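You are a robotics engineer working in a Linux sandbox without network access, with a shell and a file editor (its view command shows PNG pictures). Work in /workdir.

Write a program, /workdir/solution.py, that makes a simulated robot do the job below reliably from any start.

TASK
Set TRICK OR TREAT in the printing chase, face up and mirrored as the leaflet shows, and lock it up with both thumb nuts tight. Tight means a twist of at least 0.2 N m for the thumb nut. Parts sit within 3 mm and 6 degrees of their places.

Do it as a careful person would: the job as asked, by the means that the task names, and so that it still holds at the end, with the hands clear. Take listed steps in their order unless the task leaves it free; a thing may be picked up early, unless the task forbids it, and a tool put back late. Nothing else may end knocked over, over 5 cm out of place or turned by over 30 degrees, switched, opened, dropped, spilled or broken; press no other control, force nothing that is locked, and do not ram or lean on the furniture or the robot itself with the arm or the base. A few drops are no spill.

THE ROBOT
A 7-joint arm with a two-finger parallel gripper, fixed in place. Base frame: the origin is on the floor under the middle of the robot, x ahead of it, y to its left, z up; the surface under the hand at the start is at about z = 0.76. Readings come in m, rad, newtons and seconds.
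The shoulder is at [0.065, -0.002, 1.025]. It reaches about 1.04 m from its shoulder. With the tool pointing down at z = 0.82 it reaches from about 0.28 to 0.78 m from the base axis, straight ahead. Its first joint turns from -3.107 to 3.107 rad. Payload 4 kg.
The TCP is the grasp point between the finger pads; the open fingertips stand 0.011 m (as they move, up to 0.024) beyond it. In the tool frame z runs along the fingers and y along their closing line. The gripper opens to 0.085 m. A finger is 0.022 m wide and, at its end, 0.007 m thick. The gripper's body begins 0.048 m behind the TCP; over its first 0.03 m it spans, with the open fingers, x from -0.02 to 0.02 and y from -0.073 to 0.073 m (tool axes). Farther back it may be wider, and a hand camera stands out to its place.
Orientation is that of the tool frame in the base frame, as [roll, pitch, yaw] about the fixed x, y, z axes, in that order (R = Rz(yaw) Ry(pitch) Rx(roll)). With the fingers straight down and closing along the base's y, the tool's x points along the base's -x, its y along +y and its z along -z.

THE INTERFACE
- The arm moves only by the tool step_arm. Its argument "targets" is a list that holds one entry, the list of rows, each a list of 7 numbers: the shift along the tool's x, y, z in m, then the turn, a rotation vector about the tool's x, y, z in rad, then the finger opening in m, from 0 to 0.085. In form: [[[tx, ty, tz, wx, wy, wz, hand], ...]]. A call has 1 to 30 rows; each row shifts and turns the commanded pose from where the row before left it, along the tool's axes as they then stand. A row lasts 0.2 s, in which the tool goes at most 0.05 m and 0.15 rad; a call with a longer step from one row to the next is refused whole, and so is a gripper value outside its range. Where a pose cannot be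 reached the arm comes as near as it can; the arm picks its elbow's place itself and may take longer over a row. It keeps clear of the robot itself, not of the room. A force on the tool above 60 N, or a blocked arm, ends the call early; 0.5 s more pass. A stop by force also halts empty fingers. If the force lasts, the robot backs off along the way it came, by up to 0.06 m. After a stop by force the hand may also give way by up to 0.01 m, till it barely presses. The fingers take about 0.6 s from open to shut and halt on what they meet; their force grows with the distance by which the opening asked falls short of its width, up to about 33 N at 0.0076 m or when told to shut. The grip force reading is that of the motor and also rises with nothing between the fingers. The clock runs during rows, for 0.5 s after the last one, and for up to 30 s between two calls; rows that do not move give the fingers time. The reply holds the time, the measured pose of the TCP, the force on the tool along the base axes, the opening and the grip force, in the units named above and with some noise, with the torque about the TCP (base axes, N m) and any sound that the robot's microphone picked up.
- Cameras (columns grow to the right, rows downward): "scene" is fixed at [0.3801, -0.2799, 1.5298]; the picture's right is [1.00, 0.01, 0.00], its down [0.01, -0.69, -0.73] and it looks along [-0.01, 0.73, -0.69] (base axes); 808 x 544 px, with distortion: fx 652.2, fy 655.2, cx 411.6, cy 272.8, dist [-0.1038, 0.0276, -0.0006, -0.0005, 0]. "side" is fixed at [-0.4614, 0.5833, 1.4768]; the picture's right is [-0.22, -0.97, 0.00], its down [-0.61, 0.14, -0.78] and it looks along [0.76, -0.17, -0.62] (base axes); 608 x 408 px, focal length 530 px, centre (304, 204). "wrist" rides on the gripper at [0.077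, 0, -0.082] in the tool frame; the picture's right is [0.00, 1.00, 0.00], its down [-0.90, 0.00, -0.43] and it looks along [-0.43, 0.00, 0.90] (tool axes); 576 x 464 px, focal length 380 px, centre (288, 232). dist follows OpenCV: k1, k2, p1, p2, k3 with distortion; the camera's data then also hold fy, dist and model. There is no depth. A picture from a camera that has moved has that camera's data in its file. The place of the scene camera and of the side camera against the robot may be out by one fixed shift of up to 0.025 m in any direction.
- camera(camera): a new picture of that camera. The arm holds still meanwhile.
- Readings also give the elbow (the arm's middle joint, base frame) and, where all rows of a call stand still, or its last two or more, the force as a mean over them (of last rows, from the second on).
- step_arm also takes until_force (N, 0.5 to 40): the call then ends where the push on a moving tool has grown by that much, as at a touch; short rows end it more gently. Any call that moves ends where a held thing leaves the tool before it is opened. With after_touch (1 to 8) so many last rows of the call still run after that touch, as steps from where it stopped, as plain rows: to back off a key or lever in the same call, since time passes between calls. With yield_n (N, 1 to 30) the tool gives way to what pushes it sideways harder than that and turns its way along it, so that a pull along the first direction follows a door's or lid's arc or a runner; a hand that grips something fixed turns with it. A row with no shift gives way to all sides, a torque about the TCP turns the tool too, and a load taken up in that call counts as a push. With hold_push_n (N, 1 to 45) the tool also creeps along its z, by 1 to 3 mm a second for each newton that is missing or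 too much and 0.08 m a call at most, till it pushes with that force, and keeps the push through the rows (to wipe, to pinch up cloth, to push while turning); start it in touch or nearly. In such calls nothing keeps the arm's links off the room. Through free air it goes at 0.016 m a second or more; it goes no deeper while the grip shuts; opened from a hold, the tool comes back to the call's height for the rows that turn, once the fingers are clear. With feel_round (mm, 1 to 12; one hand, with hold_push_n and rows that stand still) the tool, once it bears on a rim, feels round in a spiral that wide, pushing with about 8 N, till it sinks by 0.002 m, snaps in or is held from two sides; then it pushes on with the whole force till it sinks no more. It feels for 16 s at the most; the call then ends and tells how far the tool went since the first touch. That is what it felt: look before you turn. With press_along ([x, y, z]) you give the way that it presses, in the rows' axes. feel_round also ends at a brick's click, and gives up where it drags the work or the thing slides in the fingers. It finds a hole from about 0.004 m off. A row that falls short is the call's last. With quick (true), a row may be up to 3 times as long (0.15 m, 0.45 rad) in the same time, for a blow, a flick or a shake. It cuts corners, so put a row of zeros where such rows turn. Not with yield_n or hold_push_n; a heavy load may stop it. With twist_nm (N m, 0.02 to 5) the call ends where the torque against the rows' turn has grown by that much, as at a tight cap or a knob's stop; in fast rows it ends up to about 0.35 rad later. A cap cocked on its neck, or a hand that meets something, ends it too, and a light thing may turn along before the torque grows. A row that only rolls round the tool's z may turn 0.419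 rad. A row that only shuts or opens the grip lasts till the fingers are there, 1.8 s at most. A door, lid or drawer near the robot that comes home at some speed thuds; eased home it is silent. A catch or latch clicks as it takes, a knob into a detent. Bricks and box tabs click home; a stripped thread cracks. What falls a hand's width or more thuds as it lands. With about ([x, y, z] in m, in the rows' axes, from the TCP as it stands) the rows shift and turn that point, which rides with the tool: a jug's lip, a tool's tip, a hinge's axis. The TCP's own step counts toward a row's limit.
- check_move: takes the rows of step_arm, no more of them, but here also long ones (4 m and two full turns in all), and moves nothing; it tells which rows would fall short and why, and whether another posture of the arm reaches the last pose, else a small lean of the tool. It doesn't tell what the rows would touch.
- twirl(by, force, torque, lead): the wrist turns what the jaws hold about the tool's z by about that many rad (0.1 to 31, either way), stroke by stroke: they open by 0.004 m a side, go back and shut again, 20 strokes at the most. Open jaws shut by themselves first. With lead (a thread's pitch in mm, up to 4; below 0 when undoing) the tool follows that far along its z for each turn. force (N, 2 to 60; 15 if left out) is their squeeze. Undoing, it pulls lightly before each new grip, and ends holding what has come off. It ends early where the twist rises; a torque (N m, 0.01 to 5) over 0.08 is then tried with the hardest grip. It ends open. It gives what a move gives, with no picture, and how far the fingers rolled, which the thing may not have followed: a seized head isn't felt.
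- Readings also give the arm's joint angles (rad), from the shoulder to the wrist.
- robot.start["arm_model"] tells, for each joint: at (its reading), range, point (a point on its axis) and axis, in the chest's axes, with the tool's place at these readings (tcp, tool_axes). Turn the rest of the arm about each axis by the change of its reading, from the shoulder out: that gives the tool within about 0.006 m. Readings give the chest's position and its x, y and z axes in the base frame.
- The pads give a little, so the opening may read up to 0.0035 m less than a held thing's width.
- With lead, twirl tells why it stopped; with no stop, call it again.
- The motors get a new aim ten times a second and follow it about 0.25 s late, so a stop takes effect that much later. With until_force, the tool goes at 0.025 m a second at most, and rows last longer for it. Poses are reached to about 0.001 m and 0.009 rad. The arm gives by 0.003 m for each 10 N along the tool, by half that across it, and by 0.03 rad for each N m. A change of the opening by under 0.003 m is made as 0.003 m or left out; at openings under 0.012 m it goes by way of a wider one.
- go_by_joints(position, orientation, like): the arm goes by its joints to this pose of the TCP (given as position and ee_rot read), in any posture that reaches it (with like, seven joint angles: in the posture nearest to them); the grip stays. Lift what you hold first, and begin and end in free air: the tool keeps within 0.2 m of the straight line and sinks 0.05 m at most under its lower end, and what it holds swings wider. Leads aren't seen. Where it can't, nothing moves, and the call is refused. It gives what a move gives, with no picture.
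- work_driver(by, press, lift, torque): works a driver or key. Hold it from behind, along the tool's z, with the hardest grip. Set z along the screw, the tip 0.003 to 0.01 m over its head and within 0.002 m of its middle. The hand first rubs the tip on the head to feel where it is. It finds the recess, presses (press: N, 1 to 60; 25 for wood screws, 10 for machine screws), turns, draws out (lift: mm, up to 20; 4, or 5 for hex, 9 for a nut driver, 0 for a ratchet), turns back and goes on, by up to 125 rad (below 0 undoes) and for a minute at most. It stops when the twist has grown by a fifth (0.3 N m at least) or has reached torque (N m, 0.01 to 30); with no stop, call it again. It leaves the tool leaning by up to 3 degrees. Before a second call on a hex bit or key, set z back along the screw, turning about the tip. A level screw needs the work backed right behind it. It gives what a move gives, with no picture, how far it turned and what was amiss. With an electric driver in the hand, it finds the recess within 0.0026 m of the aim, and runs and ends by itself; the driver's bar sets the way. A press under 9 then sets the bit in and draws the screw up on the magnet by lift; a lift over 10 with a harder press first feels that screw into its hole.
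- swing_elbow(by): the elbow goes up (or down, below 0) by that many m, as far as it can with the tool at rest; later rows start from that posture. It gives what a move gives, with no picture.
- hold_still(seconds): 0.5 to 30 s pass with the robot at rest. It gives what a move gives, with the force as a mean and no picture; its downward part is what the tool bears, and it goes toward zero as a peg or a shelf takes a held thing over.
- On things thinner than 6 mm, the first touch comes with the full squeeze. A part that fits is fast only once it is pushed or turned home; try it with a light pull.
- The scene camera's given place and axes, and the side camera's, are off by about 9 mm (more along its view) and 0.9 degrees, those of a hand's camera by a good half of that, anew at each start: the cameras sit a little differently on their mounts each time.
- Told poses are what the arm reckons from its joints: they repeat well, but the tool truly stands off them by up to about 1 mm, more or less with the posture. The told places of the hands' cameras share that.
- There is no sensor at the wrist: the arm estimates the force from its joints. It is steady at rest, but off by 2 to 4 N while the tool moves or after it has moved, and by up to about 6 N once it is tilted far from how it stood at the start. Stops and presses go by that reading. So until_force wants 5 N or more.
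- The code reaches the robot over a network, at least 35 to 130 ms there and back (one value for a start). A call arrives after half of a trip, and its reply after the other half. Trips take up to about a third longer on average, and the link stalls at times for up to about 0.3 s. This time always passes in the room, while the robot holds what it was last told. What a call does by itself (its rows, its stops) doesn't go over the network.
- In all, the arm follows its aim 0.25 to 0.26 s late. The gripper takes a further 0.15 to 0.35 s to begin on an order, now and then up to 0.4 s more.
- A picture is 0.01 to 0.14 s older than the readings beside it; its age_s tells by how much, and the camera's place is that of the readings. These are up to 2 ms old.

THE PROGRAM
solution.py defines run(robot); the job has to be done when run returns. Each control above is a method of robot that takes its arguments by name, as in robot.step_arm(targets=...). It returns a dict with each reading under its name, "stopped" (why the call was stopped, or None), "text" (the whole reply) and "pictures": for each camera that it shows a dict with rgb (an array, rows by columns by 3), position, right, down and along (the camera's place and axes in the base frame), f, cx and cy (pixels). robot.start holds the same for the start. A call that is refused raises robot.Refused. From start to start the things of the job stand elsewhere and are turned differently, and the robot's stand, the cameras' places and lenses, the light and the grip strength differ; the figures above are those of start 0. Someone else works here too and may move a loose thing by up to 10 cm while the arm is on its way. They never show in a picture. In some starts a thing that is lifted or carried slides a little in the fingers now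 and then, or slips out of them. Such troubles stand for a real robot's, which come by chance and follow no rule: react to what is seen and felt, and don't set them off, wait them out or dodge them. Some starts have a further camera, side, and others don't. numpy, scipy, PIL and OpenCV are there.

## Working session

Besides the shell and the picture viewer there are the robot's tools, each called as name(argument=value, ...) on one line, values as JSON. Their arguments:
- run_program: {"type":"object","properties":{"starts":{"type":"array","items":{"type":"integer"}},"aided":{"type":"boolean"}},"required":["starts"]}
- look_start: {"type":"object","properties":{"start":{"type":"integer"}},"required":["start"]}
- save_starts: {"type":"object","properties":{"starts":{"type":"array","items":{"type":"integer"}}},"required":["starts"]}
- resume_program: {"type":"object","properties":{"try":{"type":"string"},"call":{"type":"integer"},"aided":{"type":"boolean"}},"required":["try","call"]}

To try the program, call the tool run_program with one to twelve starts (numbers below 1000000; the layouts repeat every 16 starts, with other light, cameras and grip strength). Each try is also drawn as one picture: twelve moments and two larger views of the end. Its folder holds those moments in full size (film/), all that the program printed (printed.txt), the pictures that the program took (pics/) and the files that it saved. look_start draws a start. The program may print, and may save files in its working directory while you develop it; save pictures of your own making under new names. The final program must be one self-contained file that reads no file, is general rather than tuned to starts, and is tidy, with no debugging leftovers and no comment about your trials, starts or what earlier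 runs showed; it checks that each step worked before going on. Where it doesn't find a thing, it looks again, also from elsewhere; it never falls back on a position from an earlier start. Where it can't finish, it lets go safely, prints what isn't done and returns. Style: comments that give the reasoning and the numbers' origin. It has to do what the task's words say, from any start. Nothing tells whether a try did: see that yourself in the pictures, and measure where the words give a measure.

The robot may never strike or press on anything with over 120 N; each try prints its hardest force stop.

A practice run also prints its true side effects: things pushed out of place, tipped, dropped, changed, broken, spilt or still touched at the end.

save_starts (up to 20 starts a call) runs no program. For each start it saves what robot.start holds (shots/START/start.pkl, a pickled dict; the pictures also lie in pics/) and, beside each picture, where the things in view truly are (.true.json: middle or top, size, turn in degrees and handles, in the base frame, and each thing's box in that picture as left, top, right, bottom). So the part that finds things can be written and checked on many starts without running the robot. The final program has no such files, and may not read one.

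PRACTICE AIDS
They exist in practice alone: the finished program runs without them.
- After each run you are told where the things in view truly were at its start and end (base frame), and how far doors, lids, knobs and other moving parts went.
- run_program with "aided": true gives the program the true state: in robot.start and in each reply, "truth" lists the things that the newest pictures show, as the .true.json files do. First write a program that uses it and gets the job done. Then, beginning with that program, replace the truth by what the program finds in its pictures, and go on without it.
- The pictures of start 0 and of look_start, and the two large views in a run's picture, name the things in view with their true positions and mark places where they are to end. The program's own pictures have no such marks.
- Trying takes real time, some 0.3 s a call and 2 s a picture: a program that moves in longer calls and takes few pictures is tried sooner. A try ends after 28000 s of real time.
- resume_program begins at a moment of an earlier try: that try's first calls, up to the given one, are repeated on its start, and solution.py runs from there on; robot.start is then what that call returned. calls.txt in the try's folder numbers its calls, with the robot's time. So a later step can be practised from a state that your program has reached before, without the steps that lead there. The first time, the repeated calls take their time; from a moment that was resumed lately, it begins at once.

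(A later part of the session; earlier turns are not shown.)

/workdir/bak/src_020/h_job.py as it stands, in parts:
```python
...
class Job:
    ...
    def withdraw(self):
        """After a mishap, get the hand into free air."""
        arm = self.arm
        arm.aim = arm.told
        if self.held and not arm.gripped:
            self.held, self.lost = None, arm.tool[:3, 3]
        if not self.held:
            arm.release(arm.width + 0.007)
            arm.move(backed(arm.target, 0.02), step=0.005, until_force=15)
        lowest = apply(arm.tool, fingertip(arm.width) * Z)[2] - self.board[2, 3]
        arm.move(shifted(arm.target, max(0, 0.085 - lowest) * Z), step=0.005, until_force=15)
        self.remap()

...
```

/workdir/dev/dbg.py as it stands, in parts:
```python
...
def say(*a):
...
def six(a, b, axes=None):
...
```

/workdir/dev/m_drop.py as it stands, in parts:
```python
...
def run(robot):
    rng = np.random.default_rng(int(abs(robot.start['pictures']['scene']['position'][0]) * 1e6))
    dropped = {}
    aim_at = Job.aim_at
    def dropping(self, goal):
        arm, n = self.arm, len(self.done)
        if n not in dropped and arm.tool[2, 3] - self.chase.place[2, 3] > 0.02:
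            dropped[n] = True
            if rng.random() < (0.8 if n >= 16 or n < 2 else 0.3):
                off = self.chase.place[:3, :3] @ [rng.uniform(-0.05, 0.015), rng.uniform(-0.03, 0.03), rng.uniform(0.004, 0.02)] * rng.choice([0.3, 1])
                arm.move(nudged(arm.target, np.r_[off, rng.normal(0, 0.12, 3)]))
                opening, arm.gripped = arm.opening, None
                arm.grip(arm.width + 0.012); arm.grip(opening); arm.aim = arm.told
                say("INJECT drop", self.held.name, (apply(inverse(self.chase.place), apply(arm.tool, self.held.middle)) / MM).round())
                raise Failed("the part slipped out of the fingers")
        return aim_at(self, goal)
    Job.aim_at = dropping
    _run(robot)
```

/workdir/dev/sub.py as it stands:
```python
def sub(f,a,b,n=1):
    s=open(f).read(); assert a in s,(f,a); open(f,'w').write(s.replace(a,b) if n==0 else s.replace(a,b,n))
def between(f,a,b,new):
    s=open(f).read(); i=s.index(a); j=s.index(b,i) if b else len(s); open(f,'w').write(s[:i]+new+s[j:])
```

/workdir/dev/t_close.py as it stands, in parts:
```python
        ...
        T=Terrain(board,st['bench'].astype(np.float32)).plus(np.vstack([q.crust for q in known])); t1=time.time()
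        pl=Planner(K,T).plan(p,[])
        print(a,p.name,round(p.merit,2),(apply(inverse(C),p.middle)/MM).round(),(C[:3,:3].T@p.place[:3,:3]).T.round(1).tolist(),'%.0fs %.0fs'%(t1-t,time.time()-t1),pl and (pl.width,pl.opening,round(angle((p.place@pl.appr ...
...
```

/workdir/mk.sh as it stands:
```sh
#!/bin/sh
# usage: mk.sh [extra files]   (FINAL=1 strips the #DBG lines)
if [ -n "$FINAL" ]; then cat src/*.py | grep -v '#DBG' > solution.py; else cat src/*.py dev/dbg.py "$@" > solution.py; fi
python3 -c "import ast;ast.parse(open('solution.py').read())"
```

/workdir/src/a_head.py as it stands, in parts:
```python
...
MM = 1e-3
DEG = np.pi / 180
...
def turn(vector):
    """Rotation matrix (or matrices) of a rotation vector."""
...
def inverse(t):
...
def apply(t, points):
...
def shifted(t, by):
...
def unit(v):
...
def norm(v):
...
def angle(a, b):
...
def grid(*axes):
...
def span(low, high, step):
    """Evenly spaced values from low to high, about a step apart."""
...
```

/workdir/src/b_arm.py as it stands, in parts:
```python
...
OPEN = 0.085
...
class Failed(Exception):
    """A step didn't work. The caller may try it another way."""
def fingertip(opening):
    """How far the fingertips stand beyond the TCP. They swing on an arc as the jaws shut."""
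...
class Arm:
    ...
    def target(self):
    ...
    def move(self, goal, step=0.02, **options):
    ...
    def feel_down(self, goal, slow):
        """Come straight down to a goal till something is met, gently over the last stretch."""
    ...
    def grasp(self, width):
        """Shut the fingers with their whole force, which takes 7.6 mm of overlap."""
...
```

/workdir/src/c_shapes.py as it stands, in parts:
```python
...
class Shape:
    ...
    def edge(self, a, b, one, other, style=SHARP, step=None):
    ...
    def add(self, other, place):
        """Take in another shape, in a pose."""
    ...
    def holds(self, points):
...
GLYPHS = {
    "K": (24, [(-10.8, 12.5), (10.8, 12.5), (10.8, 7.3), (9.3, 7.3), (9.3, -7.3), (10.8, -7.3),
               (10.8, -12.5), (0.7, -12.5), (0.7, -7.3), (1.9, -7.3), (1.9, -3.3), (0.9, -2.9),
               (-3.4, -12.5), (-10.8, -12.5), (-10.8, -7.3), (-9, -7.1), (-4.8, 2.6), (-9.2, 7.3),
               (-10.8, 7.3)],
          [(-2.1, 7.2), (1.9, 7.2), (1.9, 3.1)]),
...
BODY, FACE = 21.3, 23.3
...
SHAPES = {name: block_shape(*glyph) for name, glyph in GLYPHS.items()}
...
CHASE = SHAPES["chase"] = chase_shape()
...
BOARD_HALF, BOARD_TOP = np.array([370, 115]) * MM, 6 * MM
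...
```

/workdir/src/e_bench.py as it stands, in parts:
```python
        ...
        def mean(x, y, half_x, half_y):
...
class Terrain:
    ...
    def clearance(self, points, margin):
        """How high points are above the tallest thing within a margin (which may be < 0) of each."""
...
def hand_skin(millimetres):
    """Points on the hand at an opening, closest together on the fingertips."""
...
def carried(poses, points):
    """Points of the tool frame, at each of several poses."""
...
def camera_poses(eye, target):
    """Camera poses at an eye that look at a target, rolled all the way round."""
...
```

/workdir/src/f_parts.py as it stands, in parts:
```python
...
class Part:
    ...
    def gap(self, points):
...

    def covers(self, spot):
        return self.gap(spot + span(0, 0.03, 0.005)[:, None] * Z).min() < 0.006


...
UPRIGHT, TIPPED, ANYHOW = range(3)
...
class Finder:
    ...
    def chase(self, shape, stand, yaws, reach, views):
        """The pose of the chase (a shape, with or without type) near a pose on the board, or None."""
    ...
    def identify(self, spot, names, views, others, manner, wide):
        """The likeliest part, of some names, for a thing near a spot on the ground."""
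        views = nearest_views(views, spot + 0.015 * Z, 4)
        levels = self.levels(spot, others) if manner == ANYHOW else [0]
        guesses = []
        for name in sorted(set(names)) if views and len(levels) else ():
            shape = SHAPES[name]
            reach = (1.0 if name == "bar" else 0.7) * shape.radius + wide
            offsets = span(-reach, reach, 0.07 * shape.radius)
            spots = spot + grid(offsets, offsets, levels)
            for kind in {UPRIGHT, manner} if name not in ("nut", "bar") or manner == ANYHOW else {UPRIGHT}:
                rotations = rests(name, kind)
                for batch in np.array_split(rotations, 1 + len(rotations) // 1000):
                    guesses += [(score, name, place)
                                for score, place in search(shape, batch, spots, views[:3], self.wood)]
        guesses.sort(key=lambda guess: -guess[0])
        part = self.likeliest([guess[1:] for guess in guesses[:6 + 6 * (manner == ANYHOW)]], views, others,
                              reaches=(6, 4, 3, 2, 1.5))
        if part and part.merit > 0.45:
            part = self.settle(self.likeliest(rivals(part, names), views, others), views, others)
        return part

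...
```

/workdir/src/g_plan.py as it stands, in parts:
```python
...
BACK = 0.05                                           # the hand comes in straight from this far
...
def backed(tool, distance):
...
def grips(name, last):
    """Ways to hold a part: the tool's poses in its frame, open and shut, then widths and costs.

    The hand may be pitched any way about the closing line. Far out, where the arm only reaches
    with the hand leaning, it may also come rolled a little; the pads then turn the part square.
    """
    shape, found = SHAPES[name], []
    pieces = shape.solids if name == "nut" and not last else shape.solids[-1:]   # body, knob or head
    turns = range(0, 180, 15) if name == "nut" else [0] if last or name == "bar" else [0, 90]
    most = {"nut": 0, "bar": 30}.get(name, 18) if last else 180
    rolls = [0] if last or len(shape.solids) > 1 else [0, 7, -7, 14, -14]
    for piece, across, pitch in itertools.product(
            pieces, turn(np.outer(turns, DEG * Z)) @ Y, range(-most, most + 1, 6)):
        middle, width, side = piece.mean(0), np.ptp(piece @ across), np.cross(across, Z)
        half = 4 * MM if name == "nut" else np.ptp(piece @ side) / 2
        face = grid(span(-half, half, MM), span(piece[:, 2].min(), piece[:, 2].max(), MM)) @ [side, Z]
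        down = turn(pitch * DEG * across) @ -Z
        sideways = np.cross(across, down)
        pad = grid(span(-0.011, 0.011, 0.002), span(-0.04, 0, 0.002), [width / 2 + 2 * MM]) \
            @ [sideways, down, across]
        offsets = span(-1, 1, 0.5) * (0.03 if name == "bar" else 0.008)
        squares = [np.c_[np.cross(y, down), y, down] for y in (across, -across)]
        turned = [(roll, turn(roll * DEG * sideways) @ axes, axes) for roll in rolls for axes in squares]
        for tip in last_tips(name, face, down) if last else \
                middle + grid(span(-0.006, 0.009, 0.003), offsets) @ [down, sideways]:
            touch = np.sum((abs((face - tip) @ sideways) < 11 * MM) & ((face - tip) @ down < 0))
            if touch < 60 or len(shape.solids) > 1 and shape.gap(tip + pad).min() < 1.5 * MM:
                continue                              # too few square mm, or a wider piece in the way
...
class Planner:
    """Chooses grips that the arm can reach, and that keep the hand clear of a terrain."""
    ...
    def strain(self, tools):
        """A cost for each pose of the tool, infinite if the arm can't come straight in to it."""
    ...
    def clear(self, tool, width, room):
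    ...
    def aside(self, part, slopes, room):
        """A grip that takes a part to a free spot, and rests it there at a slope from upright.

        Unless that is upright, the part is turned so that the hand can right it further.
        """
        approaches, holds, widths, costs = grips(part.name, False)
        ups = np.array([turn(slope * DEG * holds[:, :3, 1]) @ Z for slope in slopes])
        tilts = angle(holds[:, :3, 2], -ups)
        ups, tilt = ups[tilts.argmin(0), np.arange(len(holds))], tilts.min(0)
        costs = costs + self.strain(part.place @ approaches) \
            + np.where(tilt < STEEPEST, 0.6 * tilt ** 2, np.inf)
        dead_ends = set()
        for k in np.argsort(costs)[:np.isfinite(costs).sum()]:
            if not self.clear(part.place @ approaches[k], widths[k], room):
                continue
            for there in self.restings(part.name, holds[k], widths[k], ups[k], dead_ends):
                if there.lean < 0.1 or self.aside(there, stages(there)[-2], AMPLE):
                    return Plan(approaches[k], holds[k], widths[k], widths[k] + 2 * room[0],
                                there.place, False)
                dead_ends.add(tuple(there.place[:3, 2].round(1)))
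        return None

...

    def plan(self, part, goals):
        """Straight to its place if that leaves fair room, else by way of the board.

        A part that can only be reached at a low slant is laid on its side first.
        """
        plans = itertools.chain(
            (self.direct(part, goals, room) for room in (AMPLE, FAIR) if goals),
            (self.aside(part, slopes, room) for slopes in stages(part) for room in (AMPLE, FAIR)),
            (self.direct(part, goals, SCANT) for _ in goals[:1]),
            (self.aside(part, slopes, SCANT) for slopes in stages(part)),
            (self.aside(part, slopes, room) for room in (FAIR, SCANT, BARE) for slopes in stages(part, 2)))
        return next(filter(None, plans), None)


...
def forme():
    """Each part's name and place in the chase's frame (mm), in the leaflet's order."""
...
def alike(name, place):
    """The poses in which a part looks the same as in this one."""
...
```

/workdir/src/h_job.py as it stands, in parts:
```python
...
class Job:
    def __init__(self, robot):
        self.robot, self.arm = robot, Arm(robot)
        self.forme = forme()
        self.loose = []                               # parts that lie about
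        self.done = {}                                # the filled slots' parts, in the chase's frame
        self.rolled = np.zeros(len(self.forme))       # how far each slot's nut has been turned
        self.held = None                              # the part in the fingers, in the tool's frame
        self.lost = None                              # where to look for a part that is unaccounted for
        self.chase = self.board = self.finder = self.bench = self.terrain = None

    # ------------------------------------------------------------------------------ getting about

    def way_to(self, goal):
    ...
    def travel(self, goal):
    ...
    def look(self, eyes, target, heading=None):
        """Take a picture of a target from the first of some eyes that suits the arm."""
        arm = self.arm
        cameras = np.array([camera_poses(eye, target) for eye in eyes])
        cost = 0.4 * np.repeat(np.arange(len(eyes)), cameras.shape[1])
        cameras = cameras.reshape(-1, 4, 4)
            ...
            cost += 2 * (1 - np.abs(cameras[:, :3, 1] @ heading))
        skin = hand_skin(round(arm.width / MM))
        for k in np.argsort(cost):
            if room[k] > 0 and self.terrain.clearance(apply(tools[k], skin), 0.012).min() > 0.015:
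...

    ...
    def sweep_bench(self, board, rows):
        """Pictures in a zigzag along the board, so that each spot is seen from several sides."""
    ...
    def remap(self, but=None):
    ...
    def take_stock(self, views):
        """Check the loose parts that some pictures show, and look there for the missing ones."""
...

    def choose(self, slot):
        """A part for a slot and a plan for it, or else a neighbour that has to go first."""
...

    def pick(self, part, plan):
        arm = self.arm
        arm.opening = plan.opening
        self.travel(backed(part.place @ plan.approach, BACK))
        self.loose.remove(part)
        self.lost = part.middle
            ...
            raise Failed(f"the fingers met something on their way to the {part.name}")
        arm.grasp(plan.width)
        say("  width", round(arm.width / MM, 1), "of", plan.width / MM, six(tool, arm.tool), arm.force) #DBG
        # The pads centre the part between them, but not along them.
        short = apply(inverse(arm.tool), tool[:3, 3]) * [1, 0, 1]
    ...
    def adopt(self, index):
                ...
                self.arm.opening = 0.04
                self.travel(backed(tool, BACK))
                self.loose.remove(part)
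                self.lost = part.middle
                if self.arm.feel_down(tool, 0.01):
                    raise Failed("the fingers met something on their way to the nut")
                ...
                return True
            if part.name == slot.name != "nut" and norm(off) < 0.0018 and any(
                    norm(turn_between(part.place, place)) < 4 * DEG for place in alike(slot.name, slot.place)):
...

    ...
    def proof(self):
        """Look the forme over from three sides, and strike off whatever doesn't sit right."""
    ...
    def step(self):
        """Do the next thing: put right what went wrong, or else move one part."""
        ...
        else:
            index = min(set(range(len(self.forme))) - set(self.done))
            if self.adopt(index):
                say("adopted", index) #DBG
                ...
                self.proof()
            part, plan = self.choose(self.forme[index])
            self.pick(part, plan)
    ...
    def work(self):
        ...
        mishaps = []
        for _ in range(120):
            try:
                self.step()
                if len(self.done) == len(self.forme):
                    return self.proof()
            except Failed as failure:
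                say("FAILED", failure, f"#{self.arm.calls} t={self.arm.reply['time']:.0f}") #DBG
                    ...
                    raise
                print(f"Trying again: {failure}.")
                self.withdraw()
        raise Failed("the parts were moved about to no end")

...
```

```bash
cd /workdir && export OMP_NUM_THREADS=1 OPENCV_FOR_THREADS_NUM=1; cat > /tmp/e.py <<'E'
exec(open('dev/sub.py').read())
f='src/g_plan.py'
between(f,'    shape, found = SHAPES[name], []','        sideways = np.cross(across, down)','''    shape, found = SHAPES[name], []
    pieces = shape.solids if name == "nut" and not last else shape.solids[-1:]   # body, knob or head
    turns = range(0, 180, 15) if name == "nut" else [0] if last or name == "bar" else [0, 90]
    closings = [(piece, across, Z) for piece in pieces for across in turn(np.outer(turns, DEG * Z)) @ Y]
    if name in GLYPHS and not last:                   # a block may be held by its face and foot too
        closings.append((pieces[0] * [1, 1, FACE / BODY], Z, X))
    most = {"nut": 0, "bar": 30}.get(name, 18) if last else 180
    rolls = [0] if last or len(shape.solids) > 1 else [0, 7, -7, 14, -14]
    for (piece, across, up), pitch in itertools.product(closings, range(-most, most + 1, 6)):
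        middle, width, side = piece.mean(0), np.ptp(piece @ across), np.cross(across, up)
        half = 4 * MM if name == "nut" else np.ptp(piece @ side) / 2
        face = grid(span(-half, half, MM), span((piece @ up).min(), (piece @ up).max(), MM)) @ [side, up]
        down = turn(pitch * DEG * across) @ -up
''')
sub(f,'''        tilts = angle(holds[:, :3, 2], -ups)
''','''        if 90 in slopes:                              # held by face and foot, it rests on the far side
            flat = abs(holds[:, 2, 1]) > 0.9
            ups[:, flat] = -np.round(holds[flat, :3, 2] * np.sqrt(0.5))
        tilts = angle(holds[:, :3, 2], -ups)
''')
sub(f,'''    def plan(self, part, goals):''','''    def drag(self, part):
        """A pose in which the shut fingertips bear on a part, and a shift into the open, or None."""
        crust, axes = part.crust[::5], self.terrain.board[:3, :3]
        top = crust[crust[:, 2] > crust[:, 2].max() - 0.003].mean(0)
        tools = np.vstack([camera_poses(top - Z + lean * unit(top * [1, 1, 0]), top - 2 * Z + 2 * lean
                                        * unit(top * [1, 1, 0])) for lean in (0, 0.25, 0.5, 0.8, 1.2)])
        for tool, skin in zip(tools, carried(tools, hand_skin(0))):
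            tool[:3, 3] += top - skin[skin[:, 2] < skin[:, 2].min() + MM].mean(0)

        def buried(shift, margin):
            return np.sum(self.terrain.clearance(crust + shift + MM * Z, margin) < 0)

        shifts = [length * way for length in (0.012, 0.024)
                  for way in turn(np.outer(span(0, 330, 30), DEG * Z)) @ axes[:, 0]
                  if max(buried(share * length * way, -MM) for share in (0.3, 0.6, 1)) <= buried(0, -MM) + 10]
        # Of equally free ways, take the one towards the board's middle and away from the table's edge.
        inward = unit(self.terrain.board[:3, 3] - top)
        outside = [abs(apply(self.terrain.back, top + shift)[1]) - BOARD_HALF[1] for shift in [0, *shifts]]
        shifts = [shift for shift, out in zip(shifts, outside[1:]) if out < max(outside[0], -0.015)]
        strains = self.strain(tools)
        for shift in sorted(shifts, key=lambda shift: buried(shift, 0.012) - 1000 * shift @ inward):
            for tool in tools[np.argsort(strains)[:np.isfinite(strains).sum()]]:
                if all(self.clear(shifted(tool, share * shift), 0, (0, MM)) for share in (0, 1)):
                    return tool, shift
        return None

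    def plan(self, part, goals):''')
f='src/f_parts.py'
sub(f,'''    def covers(self, spot):''','''    def beneath(self, points):
        """Whether any of some points is over this thing, if it is level."""
        corners = self.shape.corners[:, :2]
        local = apply(inverse(self.place), points)[..., :2]
        return ((local > corners.min(0)) & (local < corners.max(0))).all(-1).any()

    def covers(self, spot):''')
sub(f,'''        levels = self.levels(spot, others) if manner == ANYHOW else [0]
''','''        floors = [other.place[2, 3] - spot[2] for other in others if other.shape is CHASE and other.beneath(spot)]
        levels = self.levels(spot, others) if manner == ANYHOW else floors or [0]
''')
f='src/h_job.py'
sub(f,'''        self.chase = self.board''','''        self.unsure = False                           # whether the forme is due to be looked over
        self.chase = self.board''')
sub(f,'''        skin = hand_skin(round(arm.width / MM))
        for k in np.argsort(cost):''','''        if not self.held:
            arm.opening = OPEN                        # the fingers hide least when wide open
        skin = hand_skin(round(arm.opening / MM))
        for k in np.argsort(cost):''')
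between(f,'    def choose(self','    def pick(self','''    def strays(self):
        """The loose parts that lie in or on the chase."""
        return [part for part in self.loose if self.chase.beneath(part.crust[::20])]

    def choose(self, slot):
        """A part for a slot and a plan for it, or else one that has to get out of the way first."""
        for rows in ((0.09, -0.07, 0), (-0.03, 0.06, -0.11)):
            if not any(part.name == slot.name for part in self.loose):
                self.take_stock(self.sweep_bench(self.board, rows))
        parts = self.strays() or [part for part in self.loose if part.name == slot.name]
        if not parts:
            raise Failed(f"the {slot.name} wasn't found")
        goals = alike(slot.name, self.chase.place @ slot.place) if len(self.strays()) < 2 else []
        near = [(other, []) for other in self.loose if other not in parts
                and any(other.gap(part.crust[::20]).min() < 0.03 for part in parts)]
        for candidates in ([(part, goals * (part.name == slot.name)) for part in parts], near):
            options = []
            for part, wanted in candidates:
                self.remap(part)
                options.append((part, Planner(self.arm.model, self.terrain).plan(part, wanted)))
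            self.remap()
            options = [option for option in options if option[1]]
            if options:
                return max(options, key=lambda option: (option[1].last, -option[0].lean))
        self.drag(parts)
        raise Failed(f"there is no room to take the {parts[0].name}")

    def drag(self, parts):
        """Slide one of some hemmed-in parts under the fingertips, to be looked at afresh."""
        arm = self.arm
        for part in parts:
            self.remap(part)
            way = Planner(arm.model, self.terrain).drag(part)
            self.remap()
            if way:
                break
        self.loose.remove(part)
        self.lost = part.middle
        say("DRAG", part.name, way and (way[1] @ self.chase.place[:3, :3] / MM, angle(way[0][:3, 2], -Z) / DEG)) #DBG
        if way:
            tool, shift = way
            arm.opening = 0
            self.travel(backed(tool, BACK))
            arm.move(backed(tool, 0.012), step=0.005, until_force=10)
            arm.feel_down(shifted(arm.target, tool[:3, 3] - arm.target[:3, 3] - 0.004 * Z), 0.012)
            pressed = shifted(arm.tool, -0.0025 * Z)  # the arm gives 0.3 mm a newton, so that is 8 N
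            arm.move(pressed, step=0.002, rest=0)
            say("  pressed", six(tool, arm.tool, np.eye(3)), arm.force) #DBG
            arm.move(shifted(pressed, shift), step=0.003, until_force=20)
            arm.move(shifted(arm.target, 0.01 * Z))
            self.lost = self.lost + shift

''')
sub(f,'''        self.lost = None
        self.remap()

    def adopt''','''        self.lost = None
        self.unsure |= index + 1 == len(self.forme) or self.forme[index + 1].name == "lock"
        self.remap()

    def adopt''')
sub(f,'norm(off) < 0.0018 and any(','norm(off) < 0.0023 and any(')
between(f,'''        else:
            index = min(set''','''            part, plan = self.choose''','''        elif self.unsure and not self.strays():
            self.proof()
            self.unsure = False
        else:
            index = min(set(range(len(self.forme))) - set(self.done))
            if self.adopt(index):
                say("adopted", index) #DBG
                return
''')
sub(f,'''        for _ in range(120):
            try:
                self.step()
                if len(self.done) == len(self.forme):
                    return self.proof()
''','''        for _ in range(200):
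            if len(self.done) == len(self.forme) and not self.unsure:
                return
            try:
                self.step()
''')
sub(f,'''                print(f"Trying again: {failure}.")
''','''                print(f"Trying again: {failure}.")
                self.unsure = True
''')
E
python3 /tmp/e.py
python3 - <<'E'
exec(open('/workdir/dev/sub.py').read())
sub('/workdir/src/g_plan.py','''        tools = np.vstack([camera_poses(top - Z + lean * unit(top * [1, 1, 0]), top - 2 * Z + 2 * lean
                                        * unit(top * [1, 1, 0])) for lean in (0, 0.25, 0.5, 0.8, 1.2)])
''','''        tools = np.vstack([camera_poses(top, top - Z + lean * unit(top * [1, 1, 0]))
                           for lean in (0, 0.25, 0.5, 0.8, 1.2)])
''')
sub('/workdir/src/h_job.py','''            self.travel(backed(tool, BACK))
            arm.move(backed(tool, 0.012), step=0.005, until_force=10)
            arm.feel_down(shifted(arm.target, tool[:3, 3] - arm.target[:3, 3] - 0.004 * Z), 0.012)
''','''            self.travel(backed(tool, BACK))
            arm.move(shifted(tool, 0.008 * Z), step=0.005, until_force=10)
            arm.feel_down(shifted(tool, -0.004 * Z), 0.012)
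''')
sub('/workdir/dev/t_close.py',"pl=Planner(K,T).plan(p,[])","pl=Planner(K,T).plan(p,[]); d=Planner(K,T).drag(p); print('drag',d and (d[1]@C[:3,:3]/MM,angle(d[0][:3,2],-Z)/DEG,d[0][:3,1]@C[:3,:3]))")
E
python3 dev/t_close.py 023_start11:3 023_start11:2 023_start2:0 023_start2:6 023_start18:0;  python3 dev/t_plan.py 30 25 22
```

```text
drag (array([24.   , -0.071,  0.   ]), np.float64(0.00016205964238021514), array([-0.965,  0.262,  0.002]))
023_start11:3 C 0.8 [44. 47. 16.] [[0.0, -0.4, -0.9], [0.0, 0.9, -0.4], [1.0, -0.0, 0.0]] 1s 4s (np.float64(0.0233), np.float64(0.028300000000000002), 14)
drag (array([20.799, 11.976, -0.024]), np.float64(0.00016205964238021514), array([-0.966,  0.26 ,  0.002]))
023_start11:2 bar 0.82 [ 55. -35.   8.] [[-0.9, -0.4, 0.0], [0.4, -0.9, 0.0], [0.0, 0.0, 1.0]] 8s 0s (np.float64(0.016), np.float64(0.028), 0)
drag (array([ 12.   , -20.784,   0.105]), np.float64(0.00016205964238021514), array([-0.709,  0.706, -0.001]))
023_start2:0 bar 0.8 [57. 31.  8.] [[-1.0, 0.1, 0.0], [-0.1, -1.0, 0.0], [0.0, 0.0, 1.0]] 1s 0s (np.float64(0.016), np.float64(0.028), 0)
drag (array([20.768, 12.028, -0.04 ]), np.float64(0.00016205964238021514), array([-0.709,  0.705, -0.001]))
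023_start2:6 T 0.81 [-110.  -51.    2.] [[0.7, 0.7, -0.0], [-0.7, 0.7, 0.0], [0.0, -0.0, 1.0]] 0s 1s (np.float64(0.03), np.float64(0.041999999999999996), 0)
drag (array([24., -0., -0.]), np.float64(0.00016205964238021514), array([-0.709,  0.705, -0.001]))
023_start18:0 bar 0.82 [19. 21. 16.] [[-0.9, -0.3, 0.2], [0.3, -0.9, -0.1], [0.2, 0.0, 1.0]] 1s 0s (np.float64(0.016), np.float64(0.028), 5)
30 5s C d13>12g6; I [L16 r0.77 14>30g6w14]; T [L22 r0.87 56>12g4w30] [L90 r0.61 42>48g6w30]; A [L74 r0.76 10>6g6w30] [L90 r0.61 36>54g6w30]; T [L1 r0.79 13>12g6w20];
25 7s C [L90 r0.73 6>6g6w30] [L90 r0.65 36>54g6w30]; O d4>18g6; bat [L0 r0.85 24>24g2.5w30]; R [L16 r0.77 11>24g6w22]; T [L0 r0.75 12>12g6w20]; nut [L66 r0.71 16>8g6w25] [L70 r0.65 25>48g6w25];
22 2s O d15>12g6; bat d5>12g6; E [L22 r0.73 23>30g6w16]; T [L90 r0.78 18>18g6w30] [L90 r0.66 36>54g6w30]; lock [L1 r0.81 24>24g6w24];
```

```bash
cd /workdir && export OMP_NUM_THREADS=1 OPENCV_FOR_THREADS_NUM=1; cat > /tmp/e.py <<'E'
exec(open('dev/sub.py').read())
f='src/h_job.py'
sub(f,'''        self.chase = self.board''','''        self.misses = 0                               # tries at a grip since one last worked
        self.chase = self.board''')
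sub(f,'''            if options:
                return max(''','''            if options and self.misses < 2:
                return max(''')
sub(f,'''        self.loose.remove(part)
        self.lost = part.middle
        say("DRAG"''','''        self.loose.remove(part)
        self.lost, self.misses = part.middle, 0
        say("DRAG"''')
sub(f,'''        arm.opening = plan.opening
        self.travel(''','''        arm.opening = plan.opening
        self.misses += 1
        self.travel(''')
sub(f,'''        arm.grasp(plan.width)
''','''        arm.grasp(plan.width)
        self.misses = 0
''')
sub('dev/m_drop.py','''    Job.aim_at = dropping
''','''    Job.aim_at = dropping
    step, seen, shove_at = Job.step, set(), rng.integers(3, 30)
    def stepping(self):
        n, arm = len(self.done), self.arm
        if n not in seen and not self.held and self.lost is None:
            seen.add(n)
            if rng.random() < 0.08:
                self.misses = 2
            if n == shove_at:
                C = self.chase.place
                tools = np.array([shifted(t, -fingertip(0) * t[:3, 2]) for t in camera_poses(apply(C, [-0.03, 0.02, -0.004]), apply(C, [-0.03, 0.02, -1]))])
                tool = tools[Planner(arm.model, self.terrain).strain(tools).argmin()]
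                arm.opening = 0; self.travel(backed(tool, 0.06))
                if not arm.feel_down(tool, 0.03):
                    arm.move(shifted(tool, 0.035 * C[:3, 0]), step=0.003, until_force=25); say("INJECT shove", arm.force)
                arm.move(shifted(arm.target, -0.004 * C[:3, 0])); arm.move(shifted(arm.target, 0.08 * Z))
        return step(self)
    Job.step = stepping
''')
E
python3 /tmp/e.py; ./mk.sh dev/m_drop.py
```

```text
(no output)
```

run_program(starts=[0,2,11,16,18], aided=true)

```text
start 0: the program ran to its end; ended at 3633 s after 1624 calls; force stops 0; side effects: none; picture: runs/024_start0/film.png
truly, at the start (base frame, m): spacing bar middle [0.571, 0.183, 0.773], turned 46.0 degrees; spacing bar middle [0.669, 0.326, 0.772], turned 88.0 degrees; wood letter block middle [0.421, 0.57, 0.775], turned -168.0 degrees; wood letter block middle [0.146, 0.544, 0.778], turned -103.0 degrees; wood letter block middle [0.232, 0.574, 0.778], turned 101.0 degrees; wood letter block middle [0.51, 0.377, 0.778], turned 65.0 degrees; wood letter block middle [0.293, 0.371, 0.778], turned -144.0 degrees; pumpkin block middle [0.523, 0.224, 0.778], turned 164.0 degrees; wood letter block middle [0.088, 0.554, 0.776], turned 128.0 degrees; wood letter block middle [0.223, 0.511, 0.778], turned 50.0 degrees; bat block middle [0.498, 0.469, 0.778], turned 62.0 degrees; wood letter block middle [0.074, 0.758, 0.772], turned -63.0 degrees; wood letter block middle [0.273, 0.673, 0.778], turned -8.0 degrees; wood letter block middle [0.607, 0.256, 0.778], turned 21.0 degrees; wood letter block middle [0.2, 0.444, 0.777], turned -72.0 degrees; wood letter block middle [0.556, 0.352, 0.778], turned 143.0 degrees
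truly, at the end (base frame, m): spacing bar middle [0.356, 0.49, 0.78], turned 135.0 degrees; spacing bar middle [0.323, 0.457, 0.78], turned 135.0 degrees; wood letter block middle [0.346, 0.533, 0.788], turned -45.0 degrees; wood letter block middle [0.361, 0.518, 0.788], turned -45.0 degrees; wood letter block middle [0.373, 0.506, 0.788], turned -45.0 degrees; wood letter block middle [0.385, 0.493, 0.788], turned -45.0 degrees; wood letter block middle [0.278, 0.469, 0.788], turned -45.0 degrees; pumpkin block middle [0.313, 0.5, 0.788], turned -45.0 degrees; wood letter block middle [0.319, 0.427, 0.788], turned -45.0 degrees; wood letter block middle [0.345, 0.467, 0.788], turned -45.0 degrees; bat block middle [0.364, 0.449, 0.788], turned -45.0 degrees; wood letter block middle [0.334, 0.412, 0.788], turned -46.0 degrees; wood letter block middle [0.292, 0.454, 0.788], turned -45.0 degrees; wood letter block middle [0.305, 0.441, 0.788], turned -45.0 degrees; wood letter block middle [0.33, 0.483, 0.788], turned -45.0 degrees; wood letter block middle [0.4, 0.478, 0.788], turned -45.0 degrees
Trying again: the part slipped out of the fingers.
Trying again: there is no room to take the bar.
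Trying again: the part slipped out of the fingers.
Trying again: the part slipped out of the fingers.
Trying again: the part slipped out of the fingers.
Trying again: the pumpkin isn't lying as it was.
Trying again: the pumpkin isn't lying as it was.
Trying again: there is no room to take the pumpkin.
Trying again: the pumpkin isn't lying as it was.
Trying again: the part slipped out of the fingers.
Trying again: the part slipped out of the fingers.
Trying again: the T isn't lying as it was.
Trying again: the part slipped out of the fingers.
Trying again: there is no room to take the T.
Trying again: there is no room to take the T.
Trying again: there is no room to take the T.
Trying again: the part slipped out of the fingers.
The forme is set and locked up.

start 2: the program ran to its end; ended at 4447 s after 2054 calls; force stops 0; side effects: none; picture: runs/024_start2/film.png
truly, at the start (base frame, m): spacing bar middle [0.667, 0.318, 0.772], turned 158.0 degrees; spacing bar middle [0.485, 0.223, 0.773], turned 135.0 degrees; wood letter block middle [0.267, 0.479, 0.778], turned 16.0 degrees; wood letter block middle [0.109, 0.659, 0.778], turned 146.0 degrees; wood letter block middle [0.208, 0.461, 0.778], turned 179.0 degrees; wood letter block middle [0.542, 0.247, 0.778], turned -69.0 degrees; wood letter block middle [0.444, 0.527, 0.778], turned 167.0 degrees; pumpkin block middle [0.272, 0.366, 0.775], turned -142.0 degrees; wood letter block middle [0.045, 0.665, 0.772], turned -53.0 degrees; wood letter block middle [0.674, 0.185, 0.776], turned 21.0 degrees; bat block middle [0.274, 0.591, 0.778], turned -103.0 degrees; wood letter block middle [0.069, 0.711, 0.772], turned 149.0 degrees; wood letter block middle [0.27, 0.662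, 0.778], turned -127.0 degrees; wood letter block middle [0.424, 0.295, 0.778], turned 107.0 degrees; wood letter block middle [0.282, 0.719, 0.772], turned -64.0 degrees; wood letter block middle [0.377, 0.591, 0.778], turned 102.0 degrees
truly, at the end (base frame, m): spacing bar middle [0.372, 0.404, 0.78], turned 130.0 degrees; spacing bar middle [0.408, 0.434, 0.78], turned 130.0 degrees; wood letter block middle [0.401, 0.478, 0.788], turned -50.0 degrees; wood letter block middle [0.414, 0.462, 0.788], turned -50.0 degrees; wood letter block middle [0.425, 0.449, 0.788], turned 130.0 degrees; wood letter block middle [0.437, 0.436, 0.788], turned -50.0 degrees; wood letter block middle [0.38, 0.359, 0.788], turned -50.0 degrees; pumpkin block middle [0.365, 0.448, 0.788], turned -50.0 degrees; wood letter block middle [0.366, 0.375, 0.788], turned -50.0 degrees; wood letter block middle [0.395, 0.413, 0.788], turned 130.0 degrees; bat block middle [0.412, 0.393, 0.788], turned -50.0 degrees; wood letter block middle [0.451, 0.42, 0.788], turned -50.0 degrees; wood letter block middle [0.342, 0.404, 0.788], turned -50.0 degrees; wood letter block middle [0.354, 0.39, 0.788], turned -50.0 degrees; wood letter block middle [0.381, 0.43, 0.788], turned -50.0 degrees; wood letter block middle [0.329, 0.419, 0.788], turned -50.0 degrees
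Trying again: the part slipped out of the fingers.
Trying again: the part slipped out of the fingers.
Trying again: there is no room to take the C.
Trying again: the part slipped out of the fingers.
Trying again: the part slipped out of the fingers.
Trying again: the part slipped out of the fingers.
Trying again: the A isn't lying as it was.
Trying again: the part slipped out of the fingers.
Trying again: the part slipped out of the fingers.
Trying again: the lock didn't go down into its place.
Trying again: the part slipped out of the fingers.
Trying again: the T has left its place.
Trying again: the T isn't lying as it was.
Trying again: the A isn't lying as it was.
Trying again: there is no room to take the T.
Trying again: the lock didn't go down into its place.
Trying again: the part slipped out of the fingers.
Trying again: the chase isn't where it was.
Trying again: the part slipped out of the fingers.
The forme is set and locked up.

start 11: the program ran to its end; ended at 2805 s after 1447 calls; force stops 0; side effects: ty sort01 on the floor; picture: runs/024_start11/film.png
truly, at the start (base frame, m): spacing bar middle [0.577, -0.068, 0.773], turned 9.0 degrees; spacing bar middle [0.672, -0.052, 0.773], turned -98.0 degrees; wood letter block middle [0.466, 0.183, 0.778], turned 158.0 degrees; wood letter block middle [0.467, 0.443, 0.778], turned -173.0 degrees; wood letter block middle [0.515, 0.559, 0.775], turned -28.0 degrees; wood letter block middle [0.456, -0.034, 0.777], turned -137.0 degrees; wood letter block middle [0.57, 0.297, 0.778], turned 158.0 degrees; pumpkin block middle [0.588, -0.005, 0.778], turned 20.0 degrees; wood letter block middle [0.455, 0.4, 0.776], turned 86.0 degrees; wood letter block middle [0.688, 0.235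, 0.778], turned -168.0 degrees; bat block middle [0.63, 0.071, 0.778], turned -110.0 degrees; wood letter block middle [0.618, 0.398, 0.778], turned 0.0 degrees; wood letter block middle [0.698, 0.379, 0.776], turned -121.0 degrees; wood letter block middle [0.682, -0.183, 0.778], turned -80.0 degrees; wood letter block middle [0.461, 0.091, 0.778], turned 66.0 degrees; wood letter block middle [0.58, 0.053, 0.778], turned -76.0 degrees
truly, at the end (base frame, m): spacing bar middle [0.597, 0.168, 0.78], turned -92.0 degrees; spacing bar middle [0.55, 0.17, 0.78], turned -92.0 degrees; wood letter block middle [0.622, 0.205, 0.788], turned -92.0 degrees; wood letter block middle [0.621, 0.184, 0.788], turned -92.0 degrees; wood letter block middle [0.62, 0.167, 0.788], turned -92.0 degrees; wood letter block middle [0.574, 0.183, 0.788], turned -92.0 degrees; wood letter block middle [0.529, 0.211, 0.788], turned -92.0 degrees; pumpkin block middle [0.575, 0.207, 0.788], turned -92.0 degrees; wood letter block middle [0.526, 0.153, 0.788], turned -92.0 degrees; wood letter block middle [0.573, 0.161, 0.788], turned -92.0 degrees; bat block middle [0.572, 0.134, 0.788], turned -93.0 degrees; wood letter block middle [0.618, 0.128, 0.788], turned -92.0 degrees; wood letter block middle [0.527, 0.19, 0.788], turned -92.0 degrees; wood letter block middle [0.527, 0.172, 0.788], turned -92.0 degrees; wood letter block middle [0.619, 0.149, 0.788], turned -92.0 degrees; wood letter block middle [0.227, 0.187, 0.012], turned -135.0 degrees
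Trying again: the part slipped out of the fingers.
Trying again: the part slipped out of the fingers.
Trying again: the part slipped out of the fingers.
Trying again: the part slipped out of the fingers.
Trying again: the part slipped out of the fingers.
Trying again: the part slipped out of the fingers.
Trying again: the T isn't lying as it was.
Trying again: there is no room to take the R.
Trying again: the chase isn't where it was.
Trying again: the part slipped out of the fingers.
Trying again: the R isn't lying as it was.
Trying again: the part slipped out of the fingers.
Trying again: there is no room to take the T.
Trying again: there is no room to take the T.
Trying again: there is no room to take the T.
Trying again: there is no room to take the T.
Trying again: there is no room to take the T.
Trying again: there is no room to take the T.
Not finished: there is no room to take the T. Still to do: T, lock, nut, nut.

start 16: the program ran to its end; ended at 3495 s after 1615 calls; force stops 0; side effects: none; picture: runs/024_start16/film.png
truly, at the start (base frame, m): spacing bar middle [0.571, 0.182, 0.773], turned 46.0 degrees; spacing bar middle [0.669, 0.326, 0.772], turned 88.0 degrees; wood letter block middle [0.422, 0.569, 0.775], turned -168.0 degrees; wood letter block middle [0.146, 0.544, 0.778], turned -103.0 degrees; wood letter block middle [0.233, 0.573, 0.778], turned 101.0 degrees; wood letter block middle [0.51, 0.377, 0.778], turned 65.0 degrees; wood letter block middle [0.293, 0.371, 0.778], turned -144.0 degrees; pumpkin block middle [0.523, 0.223, 0.778], turned 164.0 degrees; wood letter block middle [0.089, 0.554, 0.776], turned 128.0 degrees; wood letter block middle [0.223, 0.511, 0.778], turned 49.0 degrees; bat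 block middle [0.499, 0.469, 0.778], turned 62.0 degrees; wood letter block middle [0.074, 0.758, 0.772], turned -63.0 degrees; wood letter block middle [0.274, 0.672, 0.778], turned -8.0 degrees; wood letter block middle [0.607, 0.256, 0.778], turned 21.0 degrees; wood letter block middle [0.2, 0.444, 0.777], turned -72.0 degrees; wood letter block middle [0.556, 0.351, 0.778], turned 143.0 degrees
truly, at the end (base frame, m): spacing bar middle [0.372, 0.47, 0.78], turned 131.0 degrees; spacing bar middle [0.337, 0.439, 0.78], turned 131.0 degrees; wood letter block middle [0.364, 0.514, 0.788], turned -49.0 degrees; wood letter block middle [0.378, 0.498, 0.788], turned -49.0 degrees; wood letter block middle [0.389, 0.485, 0.788], turned 131.0 degrees; wood letter block middle [0.401, 0.472, 0.788], turned -49.0 degrees; wood letter block middle [0.345, 0.394, 0.788], turned -48.0 degrees; pumpkin block middle [0.329, 0.483, 0.788], turned -49.0 degrees; wood letter block middle [0.345, 0.465, 0.788], turned -49.0 degrees; wood letter block middle [0.36, 0.448, 0.788], turned -49.0 degrees; bat block middle [0.377, 0.428, 0.788], turned -49.0 degrees; wood letter block middle [0.415, 0.456, 0.788], turned -49.0 degrees; wood letter block middle [0.306, 0.438, 0.788], turned -49.0 degrees; wood letter block middle [0.318, 0.424, 0.788], turned -49.0 degrees; wood letter block middle [0.331, 0.41, 0.788], turned -49.0 degrees; wood letter block middle [0.292, 0.454, 0.788], turned -49.0 degrees
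Trying again: the fingers met something on their way to the bar.
Trying again: the part slipped out of the fingers.
Trying again: the part slipped out of the fingers.
Trying again: the K isn't lying as it was.
Trying again: the part slipped out of the fingers.
Trying again: there is no room to take the I.
Trying again: the part slipped out of the fingers.
Trying again: there is no room to take the R.
Trying again: the part slipped out of the fingers.
Trying again: the part slipped out of the fingers.
Trying again: the part slipped out of the fingers.
Trying again: the chase isn't where it was.
Trying again: there is no room to take the R.
Trying again: the part slipped out of the fingers.
Trying again: the part slipped out of the fingers.
The forme is set and locked up.

start 18: the program ran to its end; ended at 2212 s after 1095 calls; force stops 0; side effects: none; picture: runs/024_start18/film.png
truly, at the start (base frame, m): spacing bar middle [0.667, 0.318, 0.772], turned 158.0 degrees; spacing bar middle [0.485, 0.223, 0.773], turned 135.0 degrees; wood letter block middle [0.267, 0.479, 0.778], turned 16.0 degrees; wood letter block middle [0.109, 0.659, 0.778], turned 146.0 degrees; wood letter block middle [0.208, 0.461, 0.778], turned 179.0 degrees; wood letter block middle [0.542, 0.247, 0.778], turned -69.0 degrees; wood letter block middle [0.444, 0.527, 0.778], turned 167.0 degrees; pumpkin block middle [0.272, 0.366, 0.775], turned -142.0 degrees; wood letter block middle [0.045, 0.665, 0.772], turned -53.0 degrees; wood letter block middle [0.674, 0.185, 0.776], turned 21.0 degrees; bat block middle [0.274, 0.591, 0.778], turned -103.0 degrees; wood letter block middle [0.069, 0.711, 0.772], turned 149.0 degrees; wood letter block middle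 [0.27, 0.662, 0.778], turned -127.0 degrees; wood letter block middle [0.424, 0.295, 0.778], turned 107.0 degrees; wood letter block middle [0.282, 0.719, 0.772], turned -64.0 degrees; wood letter block middle [0.377, 0.591, 0.778], turned 102.0 degrees
truly, at the end (base frame, m): spacing bar middle [0.359, 0.422, 0.781], turned 135.0 degrees; spacing bar middle [0.392, 0.455, 0.78], turned 135.0 degrees; wood letter block middle [0.381, 0.498, 0.788], turned -45.0 degrees; wood letter block middle [0.396, 0.483, 0.788], turned -45.0 degrees; wood letter block middle [0.408, 0.471, 0.788], turned 135.0 degrees; wood letter block middle [0.421, 0.459, 0.788], turned -45.0 degrees; wood letter block middle [0.314, 0.433, 0.788], turned -45.0 degrees; pumpkin block middle [0.348, 0.465, 0.788], turned -45.0 degrees; wood letter block middle [0.281, 0.605, 0.778], turned 15.0 degrees; wood letter block middle [0.381, 0.432, 0.788], turned 135.0 degrees; bat block middle [0.4, 0.414, 0.788], turned -45.0 degrees; wood letter block middle [0.413, 0.544, 0.781], turned 55.0 degrees; wood letter block middle [0.328, 0.419, 0.788], turned -45.0 degrees; wood letter block middle [0.342, 0.406, 0.788], turned -45.0 degrees; wood letter block middle [0.365, 0.448, 0.788], turned -45.0 degrees; wood letter block middle [0.436, 0.444, 0.788], turned -45.0 degrees
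Trying again: the part slipped out of the fingers.
Trying again: the part slipped out of the fingers.
Trying again: the part slipped out of the fingers.
Trying again: the part slipped out of the fingers.
Trying again: the part slipped out of the fingers.
Trying again: the part slipped out of the fingers.
Trying again: the part slipped out of the fingers.
Trying again: the A isn't lying as it was.
Trying again: go_by_joints was refused: it found no way there; nothing moved.
Trying again: go_by_joints was refused: it found no way there; nothing moved.
Trying again: go_by_joints was refused: it found no way there; nothing moved.
Trying again: go_by_joints was refused: it found no way there; nothing moved.
Trying again: go_by_joints was refused: it found no way there; nothing moved.
Trying again: go_by_joints was refused: it found no way there; nothing moved.
Not finished: go_by_joints was refused: it found no way there; nothing moved. Still to do: R, T, lock, nut, nut.
```

```bash
cd /workdir; f(){ grep -h "INJECT\|^close\|^stock\|adopted\|FAILED\|^pick\|DRAG\|pressed\|regained\|stop go_by\|fell" runs/024_start$1/log.txt | grep -v "slipped" | sed 's/array//; s/np.float64//g' | cut -c1-${2:-125}; }; f 18 200 | tail -22; echo; f 11 | tail -22; tail -12 runs/024_start18/calls.txt | cut -c1-400
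```

```text
pick O lean 17 last True tilt 16 t=1660 #813 seen O 0.83 [ 0.49 -0.5  -0.04 -0.01  0.02  0.82]
pick bat lean 1 last True tilt 1 t=1702 #837 seen bat 0.83 [-0.57 -0.34 -0.08 -0.04  0.02  0.07]
pick T lean 4 last True tilt 4 t=1744 #861 seen T 0.82 [-0.36  2.03 -0.04 -0.06  0.09 -1.86]
pick A lean 1 last True tilt 0 t=1786 #885 seen A 0.8 [-0.73  0.08 -0.1  -0.05  0.04 -0.07]
INJECT drop A [ 16. -62.  65.]
close: [] 4 #917 t=1851
stock: missing [] [('lock', 0.7, 1), ('nut', 0.86, 1), ('E', 0.79, 1), ('nut', 0.83, 1), ('R', 0.77, 90), ('T', 0.84, 90), ('A', 0.85, 90)]
pick A lean 90 last False tilt 39 t=1920 #942 seen A 0.23 [ 0.21  0.7   0.33 -0.01  0.03  1.08]
FAILED the A isn't lying as it was #942 t=1920
close: [('A', 0.73, 90, ([  51., -103.,    6.]))] 4 #958 t=1951
pick A lean 90 last False tilt 36 t=1984 #972 seen A 0.74 [ 0.11 -0.41 -0.13  0.01  0.04  1.05]
close: [('A', 0.79, 1, ([-135.,   51.,    2.]))] 4 #999 t=2035
pick A lean 1 last True tilt 1 t=2045 #1003 seen A 0.84 [-0.21  0.46 -0.02  0.03  0.03 -0.01]
pick E lean 1 last True tilt 0 t=2102 #1032 seen E 0.8 [-0.58  0.48 -0.07 -0.    0.02 -0.9 ]
pick R lean 90 last False tilt 42 t=2151 #1058 seen R 0.74 [ 1.28  1.2   0.02  0.03 -0.01 -0.01]
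FAILED go_by_joints was refused: it found no way there; nothing moved #1069 t=2174
FAILED go_by_joints was refused: it found no way there; nothing moved #1072 t=2178
FAILED go_by_joints was refused: it found no way there; nothing moved #1075 t=2182
FAILED go_by_joints was refused: it found no way there; nothing moved #1078 t=2186
FAILED go_by_joints was refused: it found no way there; nothing moved #1081 t=2190
FAILED go_by_joints was refused: it found no way there; nothing moved #1084 t=2193
FAILED go_by_joints was refused: it found no way there; nothing moved #1087 t=2197

DRAG T None
FAILED there is no room to take the T #1264 t=2396
close: [] 4 #1278 t=2426
stock: missing [] [('lock', 0.68, 0), ('nut', 0.79, 0), ('nut', 0.79, 0), ('T', 0.71, 97)]
DRAG T None
FAILED there is no room to take the T #1301 t=2480
close: [] 4 #1315 t=2508
stock: missing [] [('lock', 0.68, 0), ('nut', 0.79, 0), ('nut', 0.79, 0), ('T', 0.68, 113)]
DRAG T None
FAILED there is no room to take the T #1337 t=2557
close: [] 4 #1351 t=2587
stock: missing [] [('lock', 0.69, 0), ('nut', 0.79, 0), ('nut', 0.79, 0), ('T', 0.77, 95)]
DRAG T None
FAILED there is no room to take the T #1374 t=2639
close: [] 4 #1388 t=2668
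stock: missing [] [('lock', 0.68, 0), ('nut', 0.79, 0), ('nut', 0.79, 0), ('T', 0.68, 119)]
DRAG T None
FAILED there is no room to take the T #1410 t=2719
close: [] 4 #1423 t=2748
stock: missing [] [('lock', 0.67, 0), ('nut', 0.79, 0), ('nut', 0.79, 0), ('T', 0.69, 99)]
DRAG T None
FAILED there is no room to take the T #1446 t=2792
1076 2189.5 s step_arm
1077 2191.9 s step_arm
1078 2193.4 s step_arm
1079 2195.8 s step_arm
1080 2197.3 s step_arm
1081 2199.7 s step_arm
1082 2201.2 s step_arm
1083 2204.4 s step_arm
1084 2205.8 s step_arm
1085 2207.0 s step_arm
1086 2208.9 s step_arm
1087 2212.0 s step_arm
```

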